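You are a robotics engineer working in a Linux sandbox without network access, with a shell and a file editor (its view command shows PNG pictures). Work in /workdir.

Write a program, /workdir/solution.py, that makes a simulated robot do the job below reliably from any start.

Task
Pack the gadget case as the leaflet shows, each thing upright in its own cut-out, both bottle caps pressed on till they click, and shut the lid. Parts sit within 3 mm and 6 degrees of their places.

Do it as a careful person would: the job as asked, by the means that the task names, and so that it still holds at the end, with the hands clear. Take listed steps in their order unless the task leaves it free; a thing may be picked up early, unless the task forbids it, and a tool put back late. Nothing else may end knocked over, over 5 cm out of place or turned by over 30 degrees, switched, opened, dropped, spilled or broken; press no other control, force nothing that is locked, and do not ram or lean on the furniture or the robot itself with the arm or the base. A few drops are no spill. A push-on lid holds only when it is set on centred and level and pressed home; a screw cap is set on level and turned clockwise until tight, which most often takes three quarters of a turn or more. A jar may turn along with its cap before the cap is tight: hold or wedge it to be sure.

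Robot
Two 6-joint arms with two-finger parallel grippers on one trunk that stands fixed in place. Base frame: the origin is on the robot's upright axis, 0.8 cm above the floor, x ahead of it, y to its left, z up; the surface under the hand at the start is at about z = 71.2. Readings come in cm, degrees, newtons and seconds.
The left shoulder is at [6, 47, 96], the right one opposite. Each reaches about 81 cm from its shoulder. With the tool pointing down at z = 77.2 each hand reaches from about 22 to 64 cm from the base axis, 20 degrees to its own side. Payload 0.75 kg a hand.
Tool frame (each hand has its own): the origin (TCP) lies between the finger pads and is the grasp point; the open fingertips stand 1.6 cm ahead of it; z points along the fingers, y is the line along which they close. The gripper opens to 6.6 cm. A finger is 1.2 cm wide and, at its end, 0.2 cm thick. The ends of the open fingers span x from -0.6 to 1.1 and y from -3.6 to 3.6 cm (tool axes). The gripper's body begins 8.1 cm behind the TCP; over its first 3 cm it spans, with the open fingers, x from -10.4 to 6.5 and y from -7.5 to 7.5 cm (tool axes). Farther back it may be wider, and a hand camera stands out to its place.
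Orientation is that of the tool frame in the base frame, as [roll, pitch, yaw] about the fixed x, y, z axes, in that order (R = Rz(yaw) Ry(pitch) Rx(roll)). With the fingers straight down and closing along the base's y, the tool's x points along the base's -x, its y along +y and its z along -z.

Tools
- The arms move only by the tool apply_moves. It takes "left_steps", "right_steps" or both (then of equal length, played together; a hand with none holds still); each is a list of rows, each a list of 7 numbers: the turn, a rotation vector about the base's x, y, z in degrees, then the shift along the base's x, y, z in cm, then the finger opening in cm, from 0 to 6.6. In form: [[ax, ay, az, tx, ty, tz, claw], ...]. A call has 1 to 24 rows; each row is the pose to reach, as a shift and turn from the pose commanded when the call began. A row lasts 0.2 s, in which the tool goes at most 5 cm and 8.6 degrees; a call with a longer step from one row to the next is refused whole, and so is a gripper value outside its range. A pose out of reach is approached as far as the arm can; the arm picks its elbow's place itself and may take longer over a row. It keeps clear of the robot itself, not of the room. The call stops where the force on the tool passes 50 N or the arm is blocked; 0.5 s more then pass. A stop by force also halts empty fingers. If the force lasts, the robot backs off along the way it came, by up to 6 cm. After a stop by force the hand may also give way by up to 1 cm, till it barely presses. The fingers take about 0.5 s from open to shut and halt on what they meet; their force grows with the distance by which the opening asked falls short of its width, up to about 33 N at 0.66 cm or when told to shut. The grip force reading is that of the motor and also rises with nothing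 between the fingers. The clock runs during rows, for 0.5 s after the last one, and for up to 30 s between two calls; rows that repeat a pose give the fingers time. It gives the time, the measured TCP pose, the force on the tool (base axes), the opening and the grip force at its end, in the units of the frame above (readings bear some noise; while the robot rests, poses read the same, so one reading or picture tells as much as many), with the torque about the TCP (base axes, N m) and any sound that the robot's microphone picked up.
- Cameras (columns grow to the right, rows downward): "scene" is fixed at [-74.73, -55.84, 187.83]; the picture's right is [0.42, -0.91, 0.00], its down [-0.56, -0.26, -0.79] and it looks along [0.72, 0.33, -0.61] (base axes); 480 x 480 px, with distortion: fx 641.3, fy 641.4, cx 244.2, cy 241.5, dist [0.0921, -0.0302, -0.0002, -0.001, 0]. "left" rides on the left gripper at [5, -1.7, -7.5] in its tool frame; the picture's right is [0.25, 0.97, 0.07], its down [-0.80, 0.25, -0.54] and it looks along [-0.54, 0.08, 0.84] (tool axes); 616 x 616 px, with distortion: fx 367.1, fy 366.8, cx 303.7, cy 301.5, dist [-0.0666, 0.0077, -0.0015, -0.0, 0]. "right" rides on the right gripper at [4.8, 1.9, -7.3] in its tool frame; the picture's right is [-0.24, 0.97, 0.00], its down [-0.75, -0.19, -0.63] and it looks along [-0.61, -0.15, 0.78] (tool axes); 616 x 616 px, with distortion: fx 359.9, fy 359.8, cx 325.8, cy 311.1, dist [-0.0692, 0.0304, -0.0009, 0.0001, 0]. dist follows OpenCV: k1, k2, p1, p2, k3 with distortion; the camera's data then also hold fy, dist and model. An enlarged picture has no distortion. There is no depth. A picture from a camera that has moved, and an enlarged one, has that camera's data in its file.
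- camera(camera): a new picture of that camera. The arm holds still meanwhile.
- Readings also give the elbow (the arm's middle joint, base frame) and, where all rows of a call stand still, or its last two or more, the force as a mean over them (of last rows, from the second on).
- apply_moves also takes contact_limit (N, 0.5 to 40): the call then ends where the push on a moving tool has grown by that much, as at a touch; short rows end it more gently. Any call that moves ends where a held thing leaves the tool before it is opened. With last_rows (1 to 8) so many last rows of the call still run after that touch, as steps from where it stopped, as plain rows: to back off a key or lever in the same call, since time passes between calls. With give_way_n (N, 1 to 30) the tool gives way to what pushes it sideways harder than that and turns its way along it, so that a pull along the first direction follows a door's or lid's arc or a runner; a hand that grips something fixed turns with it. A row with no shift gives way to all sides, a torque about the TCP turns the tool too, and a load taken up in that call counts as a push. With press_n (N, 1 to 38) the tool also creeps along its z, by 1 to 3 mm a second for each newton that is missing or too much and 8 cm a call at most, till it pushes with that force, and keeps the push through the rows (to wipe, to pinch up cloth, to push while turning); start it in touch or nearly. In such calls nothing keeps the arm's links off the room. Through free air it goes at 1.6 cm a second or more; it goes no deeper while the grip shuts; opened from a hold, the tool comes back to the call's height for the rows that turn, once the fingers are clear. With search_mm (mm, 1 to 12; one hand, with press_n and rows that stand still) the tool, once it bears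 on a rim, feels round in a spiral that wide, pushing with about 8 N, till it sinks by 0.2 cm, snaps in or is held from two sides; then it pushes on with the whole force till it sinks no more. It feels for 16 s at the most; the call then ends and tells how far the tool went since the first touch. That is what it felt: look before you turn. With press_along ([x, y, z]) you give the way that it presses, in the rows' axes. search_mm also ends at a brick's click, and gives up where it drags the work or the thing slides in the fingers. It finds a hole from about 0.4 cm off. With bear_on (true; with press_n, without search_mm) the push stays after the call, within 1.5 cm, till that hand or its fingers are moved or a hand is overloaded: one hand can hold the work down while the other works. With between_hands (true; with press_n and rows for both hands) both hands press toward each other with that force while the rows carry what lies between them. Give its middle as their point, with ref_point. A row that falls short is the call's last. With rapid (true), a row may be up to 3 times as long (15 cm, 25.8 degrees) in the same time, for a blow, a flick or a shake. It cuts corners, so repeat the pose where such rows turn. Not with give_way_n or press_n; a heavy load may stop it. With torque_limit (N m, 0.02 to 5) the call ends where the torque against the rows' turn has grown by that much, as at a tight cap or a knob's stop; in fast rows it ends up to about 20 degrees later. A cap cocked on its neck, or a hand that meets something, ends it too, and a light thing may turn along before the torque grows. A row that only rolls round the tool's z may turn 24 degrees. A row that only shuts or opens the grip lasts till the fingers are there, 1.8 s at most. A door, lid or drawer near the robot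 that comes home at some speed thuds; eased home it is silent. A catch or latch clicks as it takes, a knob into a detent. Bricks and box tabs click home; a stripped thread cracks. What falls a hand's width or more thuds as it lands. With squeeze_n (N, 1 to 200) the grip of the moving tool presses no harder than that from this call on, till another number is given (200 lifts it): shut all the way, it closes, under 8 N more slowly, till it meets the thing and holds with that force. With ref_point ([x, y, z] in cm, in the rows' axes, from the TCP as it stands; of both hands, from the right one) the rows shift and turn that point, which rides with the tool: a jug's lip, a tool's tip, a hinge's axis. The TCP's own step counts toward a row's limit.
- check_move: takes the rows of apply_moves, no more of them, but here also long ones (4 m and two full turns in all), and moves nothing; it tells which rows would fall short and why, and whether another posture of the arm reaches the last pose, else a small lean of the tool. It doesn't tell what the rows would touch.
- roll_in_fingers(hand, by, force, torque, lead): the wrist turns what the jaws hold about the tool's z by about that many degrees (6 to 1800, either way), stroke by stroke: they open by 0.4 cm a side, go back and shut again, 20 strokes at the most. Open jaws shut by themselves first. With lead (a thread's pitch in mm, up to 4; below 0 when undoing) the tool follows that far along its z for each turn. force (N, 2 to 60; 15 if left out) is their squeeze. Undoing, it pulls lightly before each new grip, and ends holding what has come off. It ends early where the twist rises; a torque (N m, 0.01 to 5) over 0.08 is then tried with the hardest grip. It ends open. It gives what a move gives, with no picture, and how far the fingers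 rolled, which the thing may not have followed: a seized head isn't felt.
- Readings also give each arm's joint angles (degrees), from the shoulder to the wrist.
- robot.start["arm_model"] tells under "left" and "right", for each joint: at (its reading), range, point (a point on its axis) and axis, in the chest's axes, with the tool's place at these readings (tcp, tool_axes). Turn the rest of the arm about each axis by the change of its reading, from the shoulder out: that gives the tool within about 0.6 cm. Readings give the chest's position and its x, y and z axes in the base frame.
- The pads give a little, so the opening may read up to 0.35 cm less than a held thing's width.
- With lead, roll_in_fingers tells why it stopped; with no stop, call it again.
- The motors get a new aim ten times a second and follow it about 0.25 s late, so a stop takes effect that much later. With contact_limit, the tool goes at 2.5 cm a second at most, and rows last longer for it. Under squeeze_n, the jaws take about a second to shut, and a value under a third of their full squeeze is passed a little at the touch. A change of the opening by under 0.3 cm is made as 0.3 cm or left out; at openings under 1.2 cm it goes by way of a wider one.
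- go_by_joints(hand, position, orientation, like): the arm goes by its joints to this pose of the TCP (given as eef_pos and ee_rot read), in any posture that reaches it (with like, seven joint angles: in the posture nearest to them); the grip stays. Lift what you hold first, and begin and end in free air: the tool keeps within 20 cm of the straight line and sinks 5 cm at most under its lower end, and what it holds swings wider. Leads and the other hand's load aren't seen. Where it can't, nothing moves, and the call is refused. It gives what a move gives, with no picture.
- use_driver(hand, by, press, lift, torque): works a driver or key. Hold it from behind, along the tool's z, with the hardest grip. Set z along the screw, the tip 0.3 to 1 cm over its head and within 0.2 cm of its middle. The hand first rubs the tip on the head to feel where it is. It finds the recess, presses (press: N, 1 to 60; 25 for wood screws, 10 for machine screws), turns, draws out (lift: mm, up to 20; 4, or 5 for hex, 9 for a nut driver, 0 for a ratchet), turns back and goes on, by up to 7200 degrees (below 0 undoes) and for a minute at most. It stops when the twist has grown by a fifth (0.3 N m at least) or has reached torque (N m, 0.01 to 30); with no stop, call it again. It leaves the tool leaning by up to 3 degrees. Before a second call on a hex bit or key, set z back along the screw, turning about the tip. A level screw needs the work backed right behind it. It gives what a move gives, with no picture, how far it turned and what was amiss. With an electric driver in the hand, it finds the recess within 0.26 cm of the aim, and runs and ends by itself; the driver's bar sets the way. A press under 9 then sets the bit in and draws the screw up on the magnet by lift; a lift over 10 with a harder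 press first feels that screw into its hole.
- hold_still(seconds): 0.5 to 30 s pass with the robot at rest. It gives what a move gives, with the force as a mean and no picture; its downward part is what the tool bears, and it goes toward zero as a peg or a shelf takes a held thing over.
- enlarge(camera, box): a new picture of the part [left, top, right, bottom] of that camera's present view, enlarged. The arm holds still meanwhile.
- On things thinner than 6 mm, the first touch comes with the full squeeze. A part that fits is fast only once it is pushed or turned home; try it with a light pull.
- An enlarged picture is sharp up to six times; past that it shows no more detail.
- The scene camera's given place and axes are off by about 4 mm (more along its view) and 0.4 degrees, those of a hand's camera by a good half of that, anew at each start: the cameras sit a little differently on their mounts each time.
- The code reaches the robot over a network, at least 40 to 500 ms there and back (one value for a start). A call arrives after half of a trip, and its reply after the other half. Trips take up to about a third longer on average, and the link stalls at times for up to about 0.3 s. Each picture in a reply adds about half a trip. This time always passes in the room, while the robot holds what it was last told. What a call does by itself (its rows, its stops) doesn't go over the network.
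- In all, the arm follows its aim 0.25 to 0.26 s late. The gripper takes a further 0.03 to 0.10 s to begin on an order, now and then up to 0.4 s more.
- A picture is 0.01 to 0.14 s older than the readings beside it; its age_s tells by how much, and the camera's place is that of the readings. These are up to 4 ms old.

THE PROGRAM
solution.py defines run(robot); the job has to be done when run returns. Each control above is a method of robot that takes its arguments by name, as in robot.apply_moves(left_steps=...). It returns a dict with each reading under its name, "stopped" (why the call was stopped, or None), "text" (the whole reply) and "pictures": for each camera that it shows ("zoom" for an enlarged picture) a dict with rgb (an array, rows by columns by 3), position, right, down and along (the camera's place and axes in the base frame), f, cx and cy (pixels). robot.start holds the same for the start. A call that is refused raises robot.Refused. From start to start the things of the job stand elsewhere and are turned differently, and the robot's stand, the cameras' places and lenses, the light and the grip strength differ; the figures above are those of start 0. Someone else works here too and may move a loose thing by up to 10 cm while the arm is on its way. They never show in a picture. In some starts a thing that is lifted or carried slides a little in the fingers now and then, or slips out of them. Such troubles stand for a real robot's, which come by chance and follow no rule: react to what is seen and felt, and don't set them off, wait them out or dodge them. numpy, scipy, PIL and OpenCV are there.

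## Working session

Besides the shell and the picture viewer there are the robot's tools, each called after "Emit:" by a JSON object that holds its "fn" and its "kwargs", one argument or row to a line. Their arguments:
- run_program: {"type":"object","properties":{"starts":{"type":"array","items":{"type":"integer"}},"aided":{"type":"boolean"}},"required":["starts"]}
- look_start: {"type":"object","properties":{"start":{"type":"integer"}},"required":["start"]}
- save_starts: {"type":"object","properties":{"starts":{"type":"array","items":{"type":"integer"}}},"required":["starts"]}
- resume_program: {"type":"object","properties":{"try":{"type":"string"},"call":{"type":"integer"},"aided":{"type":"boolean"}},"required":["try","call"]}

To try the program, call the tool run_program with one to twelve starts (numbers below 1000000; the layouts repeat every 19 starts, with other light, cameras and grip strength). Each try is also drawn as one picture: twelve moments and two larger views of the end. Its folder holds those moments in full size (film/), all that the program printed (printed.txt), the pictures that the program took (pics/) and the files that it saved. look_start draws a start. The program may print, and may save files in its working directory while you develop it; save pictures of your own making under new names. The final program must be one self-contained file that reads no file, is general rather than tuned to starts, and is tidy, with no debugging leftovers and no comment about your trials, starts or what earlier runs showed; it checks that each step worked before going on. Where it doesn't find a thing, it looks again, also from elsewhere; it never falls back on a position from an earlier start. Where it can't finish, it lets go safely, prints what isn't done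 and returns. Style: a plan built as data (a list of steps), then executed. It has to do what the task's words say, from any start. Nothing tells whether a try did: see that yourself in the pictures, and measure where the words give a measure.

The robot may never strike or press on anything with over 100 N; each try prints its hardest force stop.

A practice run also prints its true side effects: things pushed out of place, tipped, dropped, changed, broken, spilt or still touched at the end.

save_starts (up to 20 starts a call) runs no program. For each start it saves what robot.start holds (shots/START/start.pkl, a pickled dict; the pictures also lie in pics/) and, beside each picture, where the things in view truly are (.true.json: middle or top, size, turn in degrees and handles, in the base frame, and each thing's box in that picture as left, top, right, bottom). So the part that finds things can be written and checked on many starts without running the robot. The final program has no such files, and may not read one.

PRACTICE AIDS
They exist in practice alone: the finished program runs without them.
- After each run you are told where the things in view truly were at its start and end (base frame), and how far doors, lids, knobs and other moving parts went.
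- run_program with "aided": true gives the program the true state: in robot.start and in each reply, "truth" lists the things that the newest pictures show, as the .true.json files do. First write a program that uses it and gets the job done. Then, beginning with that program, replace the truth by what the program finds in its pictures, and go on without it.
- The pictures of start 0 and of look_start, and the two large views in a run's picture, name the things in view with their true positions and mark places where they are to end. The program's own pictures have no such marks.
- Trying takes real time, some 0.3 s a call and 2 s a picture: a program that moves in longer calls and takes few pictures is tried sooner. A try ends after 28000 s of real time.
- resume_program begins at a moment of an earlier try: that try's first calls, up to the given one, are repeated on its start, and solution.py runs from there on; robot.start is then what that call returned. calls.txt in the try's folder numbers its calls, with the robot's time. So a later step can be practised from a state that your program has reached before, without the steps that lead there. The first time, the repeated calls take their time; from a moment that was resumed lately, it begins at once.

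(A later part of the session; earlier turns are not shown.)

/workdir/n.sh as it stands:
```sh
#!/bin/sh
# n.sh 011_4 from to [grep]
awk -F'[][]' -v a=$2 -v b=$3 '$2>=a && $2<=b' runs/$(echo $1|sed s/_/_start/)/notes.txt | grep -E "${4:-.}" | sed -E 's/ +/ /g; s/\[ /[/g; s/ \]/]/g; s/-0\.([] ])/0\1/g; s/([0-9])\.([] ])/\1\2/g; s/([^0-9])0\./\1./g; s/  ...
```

```bash
cd /workdir && ls && wc -l src/*.py && ./n.sh 013_13 0 60
```

```text
an1.py
an2.py
an3.py
build.sh
cache
cal_case.py
dev.py
geo.py
kin_fit.py
lib0.py
n.sh
pics
rec.py
replay.py
runs
shapefit.py
shots
show.py
solution.py
src
start0
t1.py
t10.py
t11.py
t12.py
t13.py
t14.py
t2.py
t3.py
t4.py
t5.py
t6.py
t7.py
t8.py
t9.py
tmp
util.py
x1.py
  142 src/a_geometry.py
  270 src/b_bodies.py
  219 src/c_vision.py
  301 src/d_arm.py
   65 src/e_space.py
  251 src/f_scene.py
  163 src/g_plan.py
  110 src/h_job.py
    7 src/z_run.py
 1528 total
[1] sw l [.1 -.15 .11] [.1 -.2 0] F [8 -4 1] w 2.85
[2] sw l [.14 .06 .15] [-.2 -.4 .2] F [3 -1 3] w 2.85
[3] sw r [.04 -.14 -.02] [-.1 0 -.3] F [-6 -4 -1] w .0
[4] sw r [0 -.12 0] [.1 -.1 -.1] F [-9 -6 1] w .0
[5] case m.67 s35 [-.05 -.17 -.04] [-.2 0 .1]
[5] case m.68 s35 [-.05 -.16 -.03] [0 0 .1]
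[6] tr r [.01 -.03 .06] [0 -.2 0] F [0 0 2] w .0
[7] tr r [.01 .01 .35] [.1 -.2 0] F [-1 -2 7] w .0 push 3
[8] tr r [.04 .06 .35] [.1 -.2 .1] F [-9 -7 7] w .0 push 8
[9] tr r [.03 .05 .33] [.1 -.1 .1] F [-5 -4 11] w .0 push 14
[10] tr r [-.08 -.05 .26] [0 .1 0] F [-5 -4 16] w .0 push 20
[11] tr r [-.02 -.04 .22] [-.1 0 0] F [-6 -3 20] w .0 push 26
[12] REPLY None ['heard: snap']
[12] tr r [.02 .01 .18] [0 0 .1] F [-2 -1 23] w .0 push 32
[13] tr r [-.13 -.06 -.63] [-.3 .7 -.1] F [0 0 -3] w .0
[14] STEP insert
[14] PICK insert right [50.56 -32.08 72.11] w 4.98 tool z [-.01 -.08 -1] x [-.13 -.99 .09]
[15] sw r [-.01 -.03 -.05] [0 0 0] F [10 6 -3] w 6.31
[16] sw r [-.01 -.03 -.07] [-.2 -.1 -.2] F [8 4 -3] w 6.31
[17] insert m.78 s112 [-.01 -.16 -.07] [0 0 0]
[17] insert m.78 s112 [-.01 -.16 -.09] [-.1 0 0]
[18] tr r [-.04 0 .03] [0 .1 .1] F [1 0 3] w 6.31
[19] insert m.70 s104 [-.01 -.01 -.07] [0 0 0]
[19] insert m.71 s105 [-.01 0 -.08] [0 .1 0]
[20] tr r [-.16 -.11 -.07] [-.2 .2 -.2] F [-1 -1 2] w 6.31
[21] grip .0 -> 4.41 7.4
[21] PUT insert case [-4.2 0 3.58] 0 depth 1.4
[22] tr r [-.1 -.02 -.22] [0 .4 -.3] F [1 1 -5] w 4.1
[23] sw r [.03 -.04 -.2] [.1 .1 -.1] F [2 -1 -5] w 4.1
[24] sw r [-.1 -.06 -.07] [-.1 0 .1] F [-6 -7 -2] w 4.1
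[25] sw r [-.03 -.17 -.21] [-.3 .1 .2] F [-9 -12 -1] w 4.1
[26] insert m.52 s84 [.14 -.06 .01] [0 -1.2 -.3]
[26] case m.74 s6 [.13 .07 -.07] [.1 -.1 .1]
[26] case m.84 s6 [.15 .04 -.15] [0 .1 .2]
[27] sw r [.08 -.1 -.28] [-.1 0 -.3] F [3 4 -4] w 4.1
[28] sw r [.19 .09 .12] [.6 -.3 -.3] F [8 13 2] w 4.1
[29] case m.12 s146 [.22 -.32 .2] [-.1 -.1 -.4]
[30] sw r [-.02 -.04 -.19] [-.1 0 0] F [9 13 3] w 4.1
[31] case m.21 s150 [.69 -.8 -1.44] [.1 0 -1.2]
[31] case m.21 s142 [.41 .37 .12] [-.2 -.6 -1.2]
[32] sw r [.1 -.09 -.16] [-.3 .2 0] F [-5 -15 -5] w 4.1
[33] TROUBLE the case is not to be seen
[33] PUT insert case [-4.2 0 3.58] 0 depth 1.4
[34] sw r [-.04 -.12 -.18] [-.4 .1 0] F [1 -1 1] w 4.1
[35] sw r [-.08 -.14 -.34] [-.2 .1 .1] F [1 2 1] w 4.1
[36] insert m.50 s84 [-.01 -.05 .01] [.1 -.5 .3]
[36] case m.78 s4 [.16 .11 -.04] [.1 -.1 0]
[36] case m.87 s5 [.17 .07 -.12] [0 0 .2]
[37] sw r [.13 -.09 -.16] [-.2 -.1 0] F [5 5 -3] w 4.1
[38] sw r [.06 -.1 -.1] [-.2 .1 -.1] F [-1 -2 -6] w 4.1
[39] case m.14 s139 [-.24 -.31 .66] [-.1 -.2 -.5]
[40] sw r [.04 .05 -.26] [-.1 0 -.1] F [8 13 3] w 4.1
[41] case m.21 s150 [.7 -.76 -1.53] [.2 0 -1.3]
[41] case m.21 s142 [.45 .41 .08] [-.1 -.5 -1.4]
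[42] sw r [.09 -.05 -.11] [0 0 .4] F [-4 -14 -4] w 4.1
[43] TROUBLE the case is not to be seen
[43] PUT insert case [-4.2 0 3.58] 0 depth 1.4
[44] sw r [.04 -.05 -.04] [-.2 .2 .2] F [0 2 2] w 4.1
[45] sw r [-.15 -.14 -.54] [-.4 .2 .2] F [3 5 1] w 4.1
[46] insert m.52 s84 [.15 -.05 -.01] [.1 -1.2 -.3]
[46] case m.80 s5 [.15 .1 -.04] [.1 -.1 0]
[46] case m.86 s5 [.16 .08 -.09] [0 0 .1]
[47] sw r [.11 -.1 -.23] [-.3 0 -.3] F [3 4 -4] w 4.1
[48] sw r [.18 .09 .2] [.4 -.5 -.1] F [3 4 -1] w 4.1
[49] case m.13 s143 [.19 -.56 .73] [-.2 -.3 -.3]
[50] sw r [-.12 -.12 -.22] [-.5 .3 -.1] F [1 2 -3] w 4.1
[51] case m.22 s150 [.38 -.33 -1.09] [.2 0 -1.3]
[51] case m.21 s142 [.13 .86 .05] [-.2 -.2 -1.3]
[52] sw r [.1 .08 -.23] [.2 -.1 0] F [0 0 0] w 4.1
[53] TROUBLE the case is not to be seen
[53] TROUBLE the case is not to be seen
[53] STEP lid
```

```bash
cd /workdir && cat src/a_geometry.py src/b_bodies.py
```

```text
"""Packs the gadget case as its leaflet shows and shuts the lid.

Things are found by fitting the outlines of their shapes to the hand cameras' pictures.
Sightings of the case also calibrate the arms. Units are cm, degrees and newtons; a twist
is a small motion (shift, rotation vector in radians).
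"""
import math
from collections import namedtuple
from functools import cache
from itertools import product

import cv2
import numpy as np
from numpy.linalg import inv, norm
from scipy.spatial.transform import Rotation


class Trouble(Exception):
    """A step has not worked."""


# ---------------------------------------------------------------- geometry

def pose(x=0., y=0., z=0., yaw=0., pitch=0., roll=0.):
    """The rigid transform with this shift and the turn Rz(yaw) Ry(pitch) Rx(roll)."""
    (ca, sa), (cb, sb), (cc, sc) = ((math.cos(a), math.sin(a))
                                    for a in map(math.radians, (yaw, pitch, roll)))
    return np.array([[ca * cb, ca * sb * sc - sa * cc, ca * sb * cc + sa * sc, x],
                     [sa * cb, sa * sb * sc + ca * cc, sa * sb * cc - ca * sc, y],
                     [-sb, cb * sc, cb * cc, z],
                     [0, 0, 0, 1]])


def moved(frame, points):
    return points @ frame[:3, :3].T + frame[:3, 3]


def raised(frame, height):
    return pose(z=height) @ frame


def twist(motion):
    """The transform of a twist, or the transforms of a stack of them."""
    motion = np.array(motion, float)
    frame = np.tile(np.eye(4), motion.shape[:-1] + (1, 1))
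    frame[..., :3, :3] = Rotation.from_rotvec(motion[..., 3:]).as_matrix()
    frame[..., :3, 3] = motion[..., :3]
    return frame


def untwist(frame):
    return np.r_[frame[:3, 3], Rotation.from_matrix(frame[:3, :3]).as_rotvec()]


def adjoint(frame):
    """Takes twists that are given in a frame to that frame's parent."""
    turn, shift = frame[:3, :3], frame[:3, 3]
    return np.block([[turn, np.cross(shift, turn.T).T], [np.zeros((3, 3)), turn]])


def spread(frame, shift, turn, axes=None):
    """Covariance of a pose that is off by so many cm and degrees (by default in room axes)."""
    axes = pose(*frame[:3, 3]) if axes is None else axes
    sigma = np.r_[np.ones(3) * shift, np.radians(np.ones(3) * turn)]
    root = adjoint(inv(frame) @ axes) * sigma
    return root @ root.T


def heading(frame):
    return math.degrees(math.atan2(-frame[0, 1], frame[1, 1]))


def lean(frame):
    return math.degrees(math.acos(np.clip(frame[2, 2], -1, 1)))


def ring(size, radius, z, at=(0, 0), inset=0.):
    """A level rectangle with round corners, counter-clockwise."""
    half = np.maximum(np.array(size[:2]) / 2 - inset, 0.01)
    radius = np.clip(radius - inset, 0.01, half.min())
    arc = np.linspace(0, math.pi / 2, 7 if radius > 0.45 else 3)
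    angle = np.concatenate([arc + k * math.pi / 2 for k in range(4)])
    corner = np.repeat([(1, 1), (-1, 1), (-1, -1), (1, -1)], len(arc), 0) * (half - radius)
    flat = corner + radius * np.c_[np.cos(angle), np.sin(angle)] + at
    return np.c_[flat, np.full(len(flat), z)]


def along(loop, spacing):
    """Evenly spaced points on a closed line, and the line's direction at each."""
    step = np.roll(loop, -1, 0) - loop
    length = norm(step, axis=1) + 1e-9
    end = np.cumsum(length)
    count = max(8, int(end[-1] / spacing))
    way = (np.arange(count) + 0.5) * end[-1] / count
    k = np.searchsorted(end, way)
    direction = step[k] / length[k, None]
    return loop[k] + direction * (way - end[k] + length[k])[:, None], direction


FACET_AXES = np.array([pose(yaw=yaw, pitch=pitch)[:3, :3] for yaw, pitch in
                       [(0, 0), (0, 180), *product(np.arange(0, 360, 22.5), (45, 90, 135))]])
FACETS = FACET_AXES[:, :, 2].T.copy()


class Solid:
    """A convex piece of a body."""

    def __init__(self, points):
        self.points = np.array(points, float)
        self.support = (self.points @ FACETS).max(0)

    def silhouette(self, eye):
        rays = (self.points - eye) @ FACET_AXES[np.argmax(eye @ FACETS - self.support)]
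        flat = rays[:, :2] / np.maximum(-rays[:, 2:], 1e-3)
        return self.points[cv2.convexHull(flat.astype(np.float32), returnPoints=False)[:, 0]]

    def hides(self, eye, points, margin):
        """Which of the points are behind or inside the solid, grown by the margin."""
        rate = (eye - points) @ FACETS + 1e-9
        cut = (self.support + margin - points @ FACETS) / rate
        return np.where(rate < 0, cut, 0).max(1) < np.where(rate > 0, cut, 1).min(1)


def prism(size, radius, profile, at=(0, 0)):
    """A solid made of rings; the profile lists each ring's (inset, height)."""
    return Solid(np.concatenate([ring(size, radius, z, at, inset) for inset, z in profile]))


def block(size, low, high, at=(0, 0), radius=0.):
    return prism(size, radius, [(0, low), (0, high)], at)


def pebble(size, low, high, radius, at=(0, 0)):
    """A box with all its edges rounded."""
    arc = [(radius * (1 - math.cos(a)), radius * (1 - math.sin(a)))
           for a in np.linspace(0, math.pi / 2, 5)]
    return prism(size, radius, [(i, z) for i, d in arc for z in (low + d, high - d)], at)


def drum(width, low, high, bevel=(0, 0)):
    """A cylinder whose top edge is bevelled by (inset, height)."""
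    return prism((width, width), width / 2, [(0, low), (0, high - bevel[1]), (bevel[0], high)])
# ---------------------------------------------------------------- the things' shapes

# side: +1 where the outside of the line is the lighter, -1 where it is the darker, else 0.
# owners: solids that cannot hide the line. through: openings that the sight must pass.
Line = namedtuple("Line", "loop side weight owners through", defaults=(0, 1., (), ()))
Edges = namedtuple("Edges", "points directions side weight")
# What tells a thing's back from its front: a line of light (+1) or dark (-1) ink on its top.
Mark = namedtuple("Mark", "text ink x height width")


class Stop(namedtuple("Stop", "holder local depth")):
    """A place to set something down, in a holder's unscaled frame or the room's, and its depth."""

    @property
    def pose(self):
        if self.holder is None:
            return self.local
        return self.holder.pose @ pose(*self.local[:3, 3] * (Body.scale - 1)) @ self.local


class Body:
    """A rigid shape with its origin in the middle of its foot. All share one scale."""

    scale = 0.96
    spacing = 0.35
    cut_outs = ()

    def __init__(self, name, solids, creases=()):
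        self.name, self.solids, self.creases = name, solids, creases
        self.points = np.concatenate([solid.points for solid in solids])
        self.size = np.ptp(self.points, axis=0)
        self.parent = self.local = self.last_place = self.seat = None
        self.contents = []

    @property
    def pose(self):
        if self.is_packed:
            return self.seat.pose
        return self.local if self.parent is None else self.parent.pose @ self.local

    def put(self, frame, parent=None):
        """Notes where the body is (None: unknown) and what it rides on."""
        if self.local is not None:
            self.last_place = self.pose
        self.parent = parent
        self.local = frame if parent is None else inv(parent.pose) @ frame

    @property
    def is_packed(self):
        return self.seat is not None and self.local is self.seat.local

    def belongs(self, holder, place, depth):
        self.seat = Stop(holder, pose(*place), depth)
        holder.contents.append(self)

    def family(self):
        """The body and all that is packed in it."""
        return [self] + [kin for thing in self.contents if thing.is_packed for kin in thing.family()]

    def sized(self, frame):
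        return frame * (self.scale, self.scale, self.scale, 1)

    def lines(self, eye):
        return ([Line(solid.silhouette(eye), owners=[solid]) for solid in self.solids]
                + [Line(loop, weight=0.3) for loop in self.creases])

    def edges(self, frame, eye, others=()):
        """Points on the lines that show from the eye when the body stands at the frame."""
        own_eye = moved(inv(self.sized(frame)), eye)
        lines = self.lines(own_eye)
        samples = [along(line.loop, self.spacing) for line in lines]
        points, directions = (np.concatenate(column) for column in zip(*samples))
        source = np.repeat(range(len(lines)), [len(p) for p, _ in samples])
        shown = np.ones(len(points), bool)
        for k, line in enumerate(lines):
            for opening in line.through:
                shown[source == k] &= opening.hides(own_eye, 2 * samples[k][0] - own_eye, 0.005)
        for solid in self.solids:
            owned = np.array([solid in line.owners for line in lines])[source]
            shown &= owned | ~solid.hides(own_eye, points, -0.04)
        for other in others:
            back = inv(other.sized(other.pose))
            for solid in other.solids:
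                there = moved(back @ self.sized(frame), points[shown])
                shown[shown] = ~solid.hides(moved(back, eye), there, 0.03)
        side, weight = np.array([(line.side, line.weight) for line in lines])[source[shown]].T
        return Edges(points[shown] * self.scale, directions[shown], side, weight)


class Thing(Body):
    """Something to pack. Its axes are those of the case when it is packed.

    alike: the turns that leave its outline as it is. same: those that leave its mark, too."""

    def __init__(self, name, colour, solids, crease=None, mark=None, alike=(0, 180), same=(0,)):
        super().__init__(name, solids, [] if crease is None else [crease])
        self.colour, self.mark, self.alike, self.same = colour, mark, alike, same
        self.is_round = len(same) > 4
        self.handle = max(solids, key=lambda solid: np.ptp(solid.points[:, 0]))
        self.votes = np.zeros(len(alike))


def box_thing(name, colour, size, radius, *more, **details):
    crease = ring(size, radius, size[2] - 0.22 * radius, inset=0.22 * radius)
    return Thing(name, colour, [pebble(size, 0, size[2], radius), *more], crease, **details)


def round_thing(name, colour, top, *solids):
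    crease = ring((top[0], top[0]), top[0], top[1])
    return Thing(name, colour, list(solids), crease, alike=(0,), same=range(0, 360, 15))


class CutOut:
    """A light-floored hole with a bevelled mouth in a slab of dark foam."""

    def __init__(self, thing, foam, x, y, floor):
        self.thing, self.foam, self.place = thing, foam, np.array([x, y, floor])
        self.top = foam.points[:, 2].max()
        radius, play = (thing.size[0] / 2, 0.055) if thing.is_round else (-1, 0.07)
        self.rings = [ring(thing.size, radius, z, (x, y), -wider) for z, wider in
                      ((floor, play), (self.top - 0.27, play), (self.top, play + 0.18))]
        self.openings = [Solid(loop) for loop in self.rings]

    def lines(self):
        light = [Line(loop, -1, 1., [self.foam], self.openings[:k] + self.openings[k + 1:])
                 for k, loop in enumerate(self.rings)]
        return light + [Line(self.rings[1], 0, 0.15, [self.foam], self.openings[2:]),
                        Line(self.rings[2], 0, 0.15, [self.foam])]


class Holder(Body):
    """A dark body with cut-outs: the case or its insert."""

    spacing = 0.45
    colour, mark, alike, same, is_round = None, None, (0,), (0,), False

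    def __init__(self, name, hull, solids, creases, cut_outs, handle=None):
        super().__init__(name, solids, creases)
        self.hull, self.cut_outs, self.handle = hull, cut_outs, handle
        for cut_out in cut_outs:
            cut_out.thing.belongs(self, cut_out.place, cut_out.top - cut_out.place[2])

    def lines(self, eye):
        lines = [Line(self.hull.silhouette(eye), 1, 0.6, self.solids)]
        lines += [Line(loop, weight=0.2) for loop in self.creases]
        if self.handle:
            lines.append(Line(self.handle.silhouette(eye), owners=[self.handle]))
        for cut_out in self.cut_outs:
            if not cut_out.thing.is_packed:
                lines += cut_out.lines()
        return lines

    def edges(self, frame, eye, others=()):
        """Its own edges and those of all that is packed in it."""
        family = self.family()
        if len(family) == 1:
            return super().edges(frame, eye, others)
        eye, parts = moved(self.pose @ inv(frame), eye), []
        for body in family:
            rest = [other for other in dict.fromkeys((*family, *others)) if other is not body]
            edges, inside = Body.edges(body, body.pose, eye, rest), inv(self.pose) @ body.pose
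            parts.append((moved(inside, edges.points), edges.directions @ inside[:3, :3].T,
                          edges.side, edges.weight * (1 if body is self else 0.4)))
        return Edges(*map(np.concatenate, zip(*parts)))


class Lid(Body):
    """The case's lid, its origin on the hinge. It has a light lining and a pull tab."""

    spacing = 0.6
    HINGE = np.array([9.76, 0, 5.03])

    def __init__(self):
        size, at = (19.2, 26.8), (-9.6, 0)
        self.hull = prism(size, 0.82, [(0.3, 0), (0, 0.3), (0, 3.55), (0.25, 3.8)], at)
        self.tab = block((1.3, 4.9), 0.3, 0.9, (-19.8, 0))
        walls = [block((0.34, 26), 0.1, 3.5, (x, 0)) for x in (-0.2, -19)]
        walls += [block((18.4, 0.34), 0.1, 3.5, (-9.6, y)) for y in (-13.2, 13.2)]
        super().__init__("lid", [self.tab, block((18.7, 26.3), 3.5, 3.8, at)] + walls)
        self.lining, self.mouth = ring((16.87, 24.49), 0, 3.46, at), ring(size, 0.82, 0, at, 0.25)
        self.angle = None

    def lines(self, eye):
        return [Line(self.hull.silhouette(eye), 1, 0.5, self.solids[1:]),
                Line(self.tab.silhouette(eye), 0, 1., [self.tab]),
                Line(self.lining[::-1], -1, 1., self.solids if eye[2] < 0 else (), [Solid(self.mouth)])]

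    def opened(self, case, angle):
        return case.pose @ pose(*self.HINGE * self.scale, pitch=angle)


def make_things():
    mouse = prism((8.4, 5.2), 2.03, [(0, 0), (0, 1.88), (0.3, 2.3), (1.2, 2.67), (2.2, 2.8)])
    things = [
        box_thing("battery bank", (48, 143, 141), (8.4, 4.2, 2.4), 0.5,
                  mark=Mark("5000", 1, 1.23, 1.13, 3.2)),
        box_thing("folding charger", (220, 217, 220), (5.8, 3.6, 2.6), 0.4,
                  mark=Mark("30 W", -1, 0.9, 0.85, 2.7)),
        box_thing("fast charger", (190, 155, 52), (4.2, 2.8, 2.6), 0.43,
                  mark=Mark("20 W", -1, 0.63, 0.68, 2.15)),
        Thing("mouse", (142, 140, 145), [mouse], mark=Mark("|", -1, 1.82, 1.4, 0.45)),
        round_thing("cologne", (140, 90, 43), (3, 4.97),
                    drum(3, 0, 5.28, (0.27, 0.3)), drum(1.2, 5.28, 6.5, (0.17, 0.35))),
        round_thing("lip balm", (182, 130, 142), (1.9, 6.5), drum(1.9, 0, 6.6, (0.05, 0.05))),
        box_thing("adaptor", (69, 143, 79), (3.2, 3.2, 5.2), 0.31,
                  mark=Mark("* *", -1, 0, 0.8, 2), alike=(0, 90, 180, 270), same=(0, 180)),
        round_thing("flashlight", (141, 50, 45), (2.23, 6.8),
                    drum(2.4, 0, 5.28), drum(2.7, 5.28, 6.8)),
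        box_thing("mist bottle", (66, 74, 125), (2.2, 3.6, 4.97), 0.3,
                  drum(1.2, 4.97, 6.2, (0.17, 0.35)), same=(0, 180)),
        box_thing("earbud case", (132, 101, 168), (5.8, 4.4, 2.4), 0.93,
                  mark=Mark("_", -1, 1.2, 0.1, 2.4)),
        box_thing("card reader", (208, 208, 206), (5.6, 2.2, 2), 0.2,
                  mark=Mark("CARD", -1, 0.13, 0.48, 1.68)),
        round_thing("cable reel", (221, 212, 190), (4.4, 1.97),
                    drum(4.4, 0, 2.1, (0.13, 0.13)), drum(1.77, 2.1, 2.25)),
        box_thing("mint tin", (137, 85, 64), (5, 3, 2), 0.42,
                  mark=Mark("MINTS", 1, 0.73, 0.65, 2.35)),
        round_thing("gold cap", (181, 153, 66), (1.92, 1.7), drum(2.2, 0, 1.7, (0.14, 0.14))),
        round_thing("blue cap", (60, 72, 135), (1.62, 1.7), drum(1.9, 0, 1.7, (0.14, 0.14)))]
    return {thing.name: thing for thing in things}


def make_case(things):
    size = (19.2, 26.8)
    front, back = block((10.1, 26.1), 0, 1.58, (-4.2, 0)), block((8.1, 26.1), 0, 2.77, (5.2, 0))
    divider = block((0.36, 26), 0, 4.51, (0.98, 0))
    walls = [block((0.34, 25.6), 0, 4.85, (x, 0)) for x in (-9.39, 9.39)]
    walls += [block((18, 0.34), 0, 4.85, (0, y)) for y in (-13.19, 13.19)]
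    posts = [block((1.1, 1.1), 0, 3.58, at) for at in product((-8.65, 0.15), (-12.5, 12.5))]
    rows = [(front, -4.19, {"battery bank": 8.85, "folding charger": 2.91,
                            "fast charger": -2.33, "mouse": -8.37}),
            (back, 5.21, {"cologne": 9.99, "lip balm": 5.085, "adaptor": 0.285,
                         "flashlight": -4.89, "mist bottle": -9.81})]
    cut_outs = [CutOut(things[name], foam, x, y, 0.4)
                for foam, x, row in rows for name, y in row.items()]
    creases = [ring((0.36, 26), 0, 4.51, (0.98, 0)), ring(size, 0.82, 4.92, inset=0.32)]
    hull = prism(size, 0.82, [(0, 0.13), (0, 4.56), (0.3, 4.9)])
    return Holder("case", hull, [front, back, divider] + walls + posts, creases, cut_outs)


def make_insert(things):
    foam = block((9.82, 25.83), 0.3, 1.1)
    tab = pebble((5, 1), 1, 4, 0.35, (0, 0.08))
    row = {"earbud case": 9.23, "card reader": 3.96, "cable reel": -4.6, "mint tin": -10.18}
    cut_outs = [CutOut(things[name], foam, 0, y, 0.3) for name, y in row.items()]
    return Holder("insert", foam, [foam, tab], [], cut_outs, tab)


class Fingers(Body):
    """The two fingers in the tool's frame: their tips, then their roots."""

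    scale, spacing = 1., 0.15
    TIP, PAD = np.array([0.36, 0, 1.55]), np.array([0.33, 0, 0.95])
    # Cross-sections: z, the span in x, the span outward from the opening.
    TIPS = [(1.55, (-0.12, 0.84), (0, 0.16)), (-3, (-1.72, 1.78), (0.43, 2.09))]
    ROOTS = [(-2.2, (-1.6, 1.9), (0.25, 1.85)), (-4, (-2.2, 3.3), (0.4, 2.5)),
             (-5.8, (-2.6, 3.1), (0.55, 2.7)), (-8, (-1.8, 2), (0.7, 2.6))]

    def __init__(self, opening):
        super().__init__("fingers", [
            Solid([(x, side * (opening / 2 + y), z) for z, xs, ys in part for x in xs for y in ys])
            for part in (self.TIPS, self.ROOTS) for side in (1, -1)])

    def lines(self, eye):
        return [Line(tip.silhouette(eye), 1, 1., self.solids) for tip in self.solids[:2]]

    def edges(self, frame, eye, others=()):
        edges = super().edges(frame, eye, others)
        return Edges(*(column[edges.points[:, 2] > -0.9] for column in edges))
```

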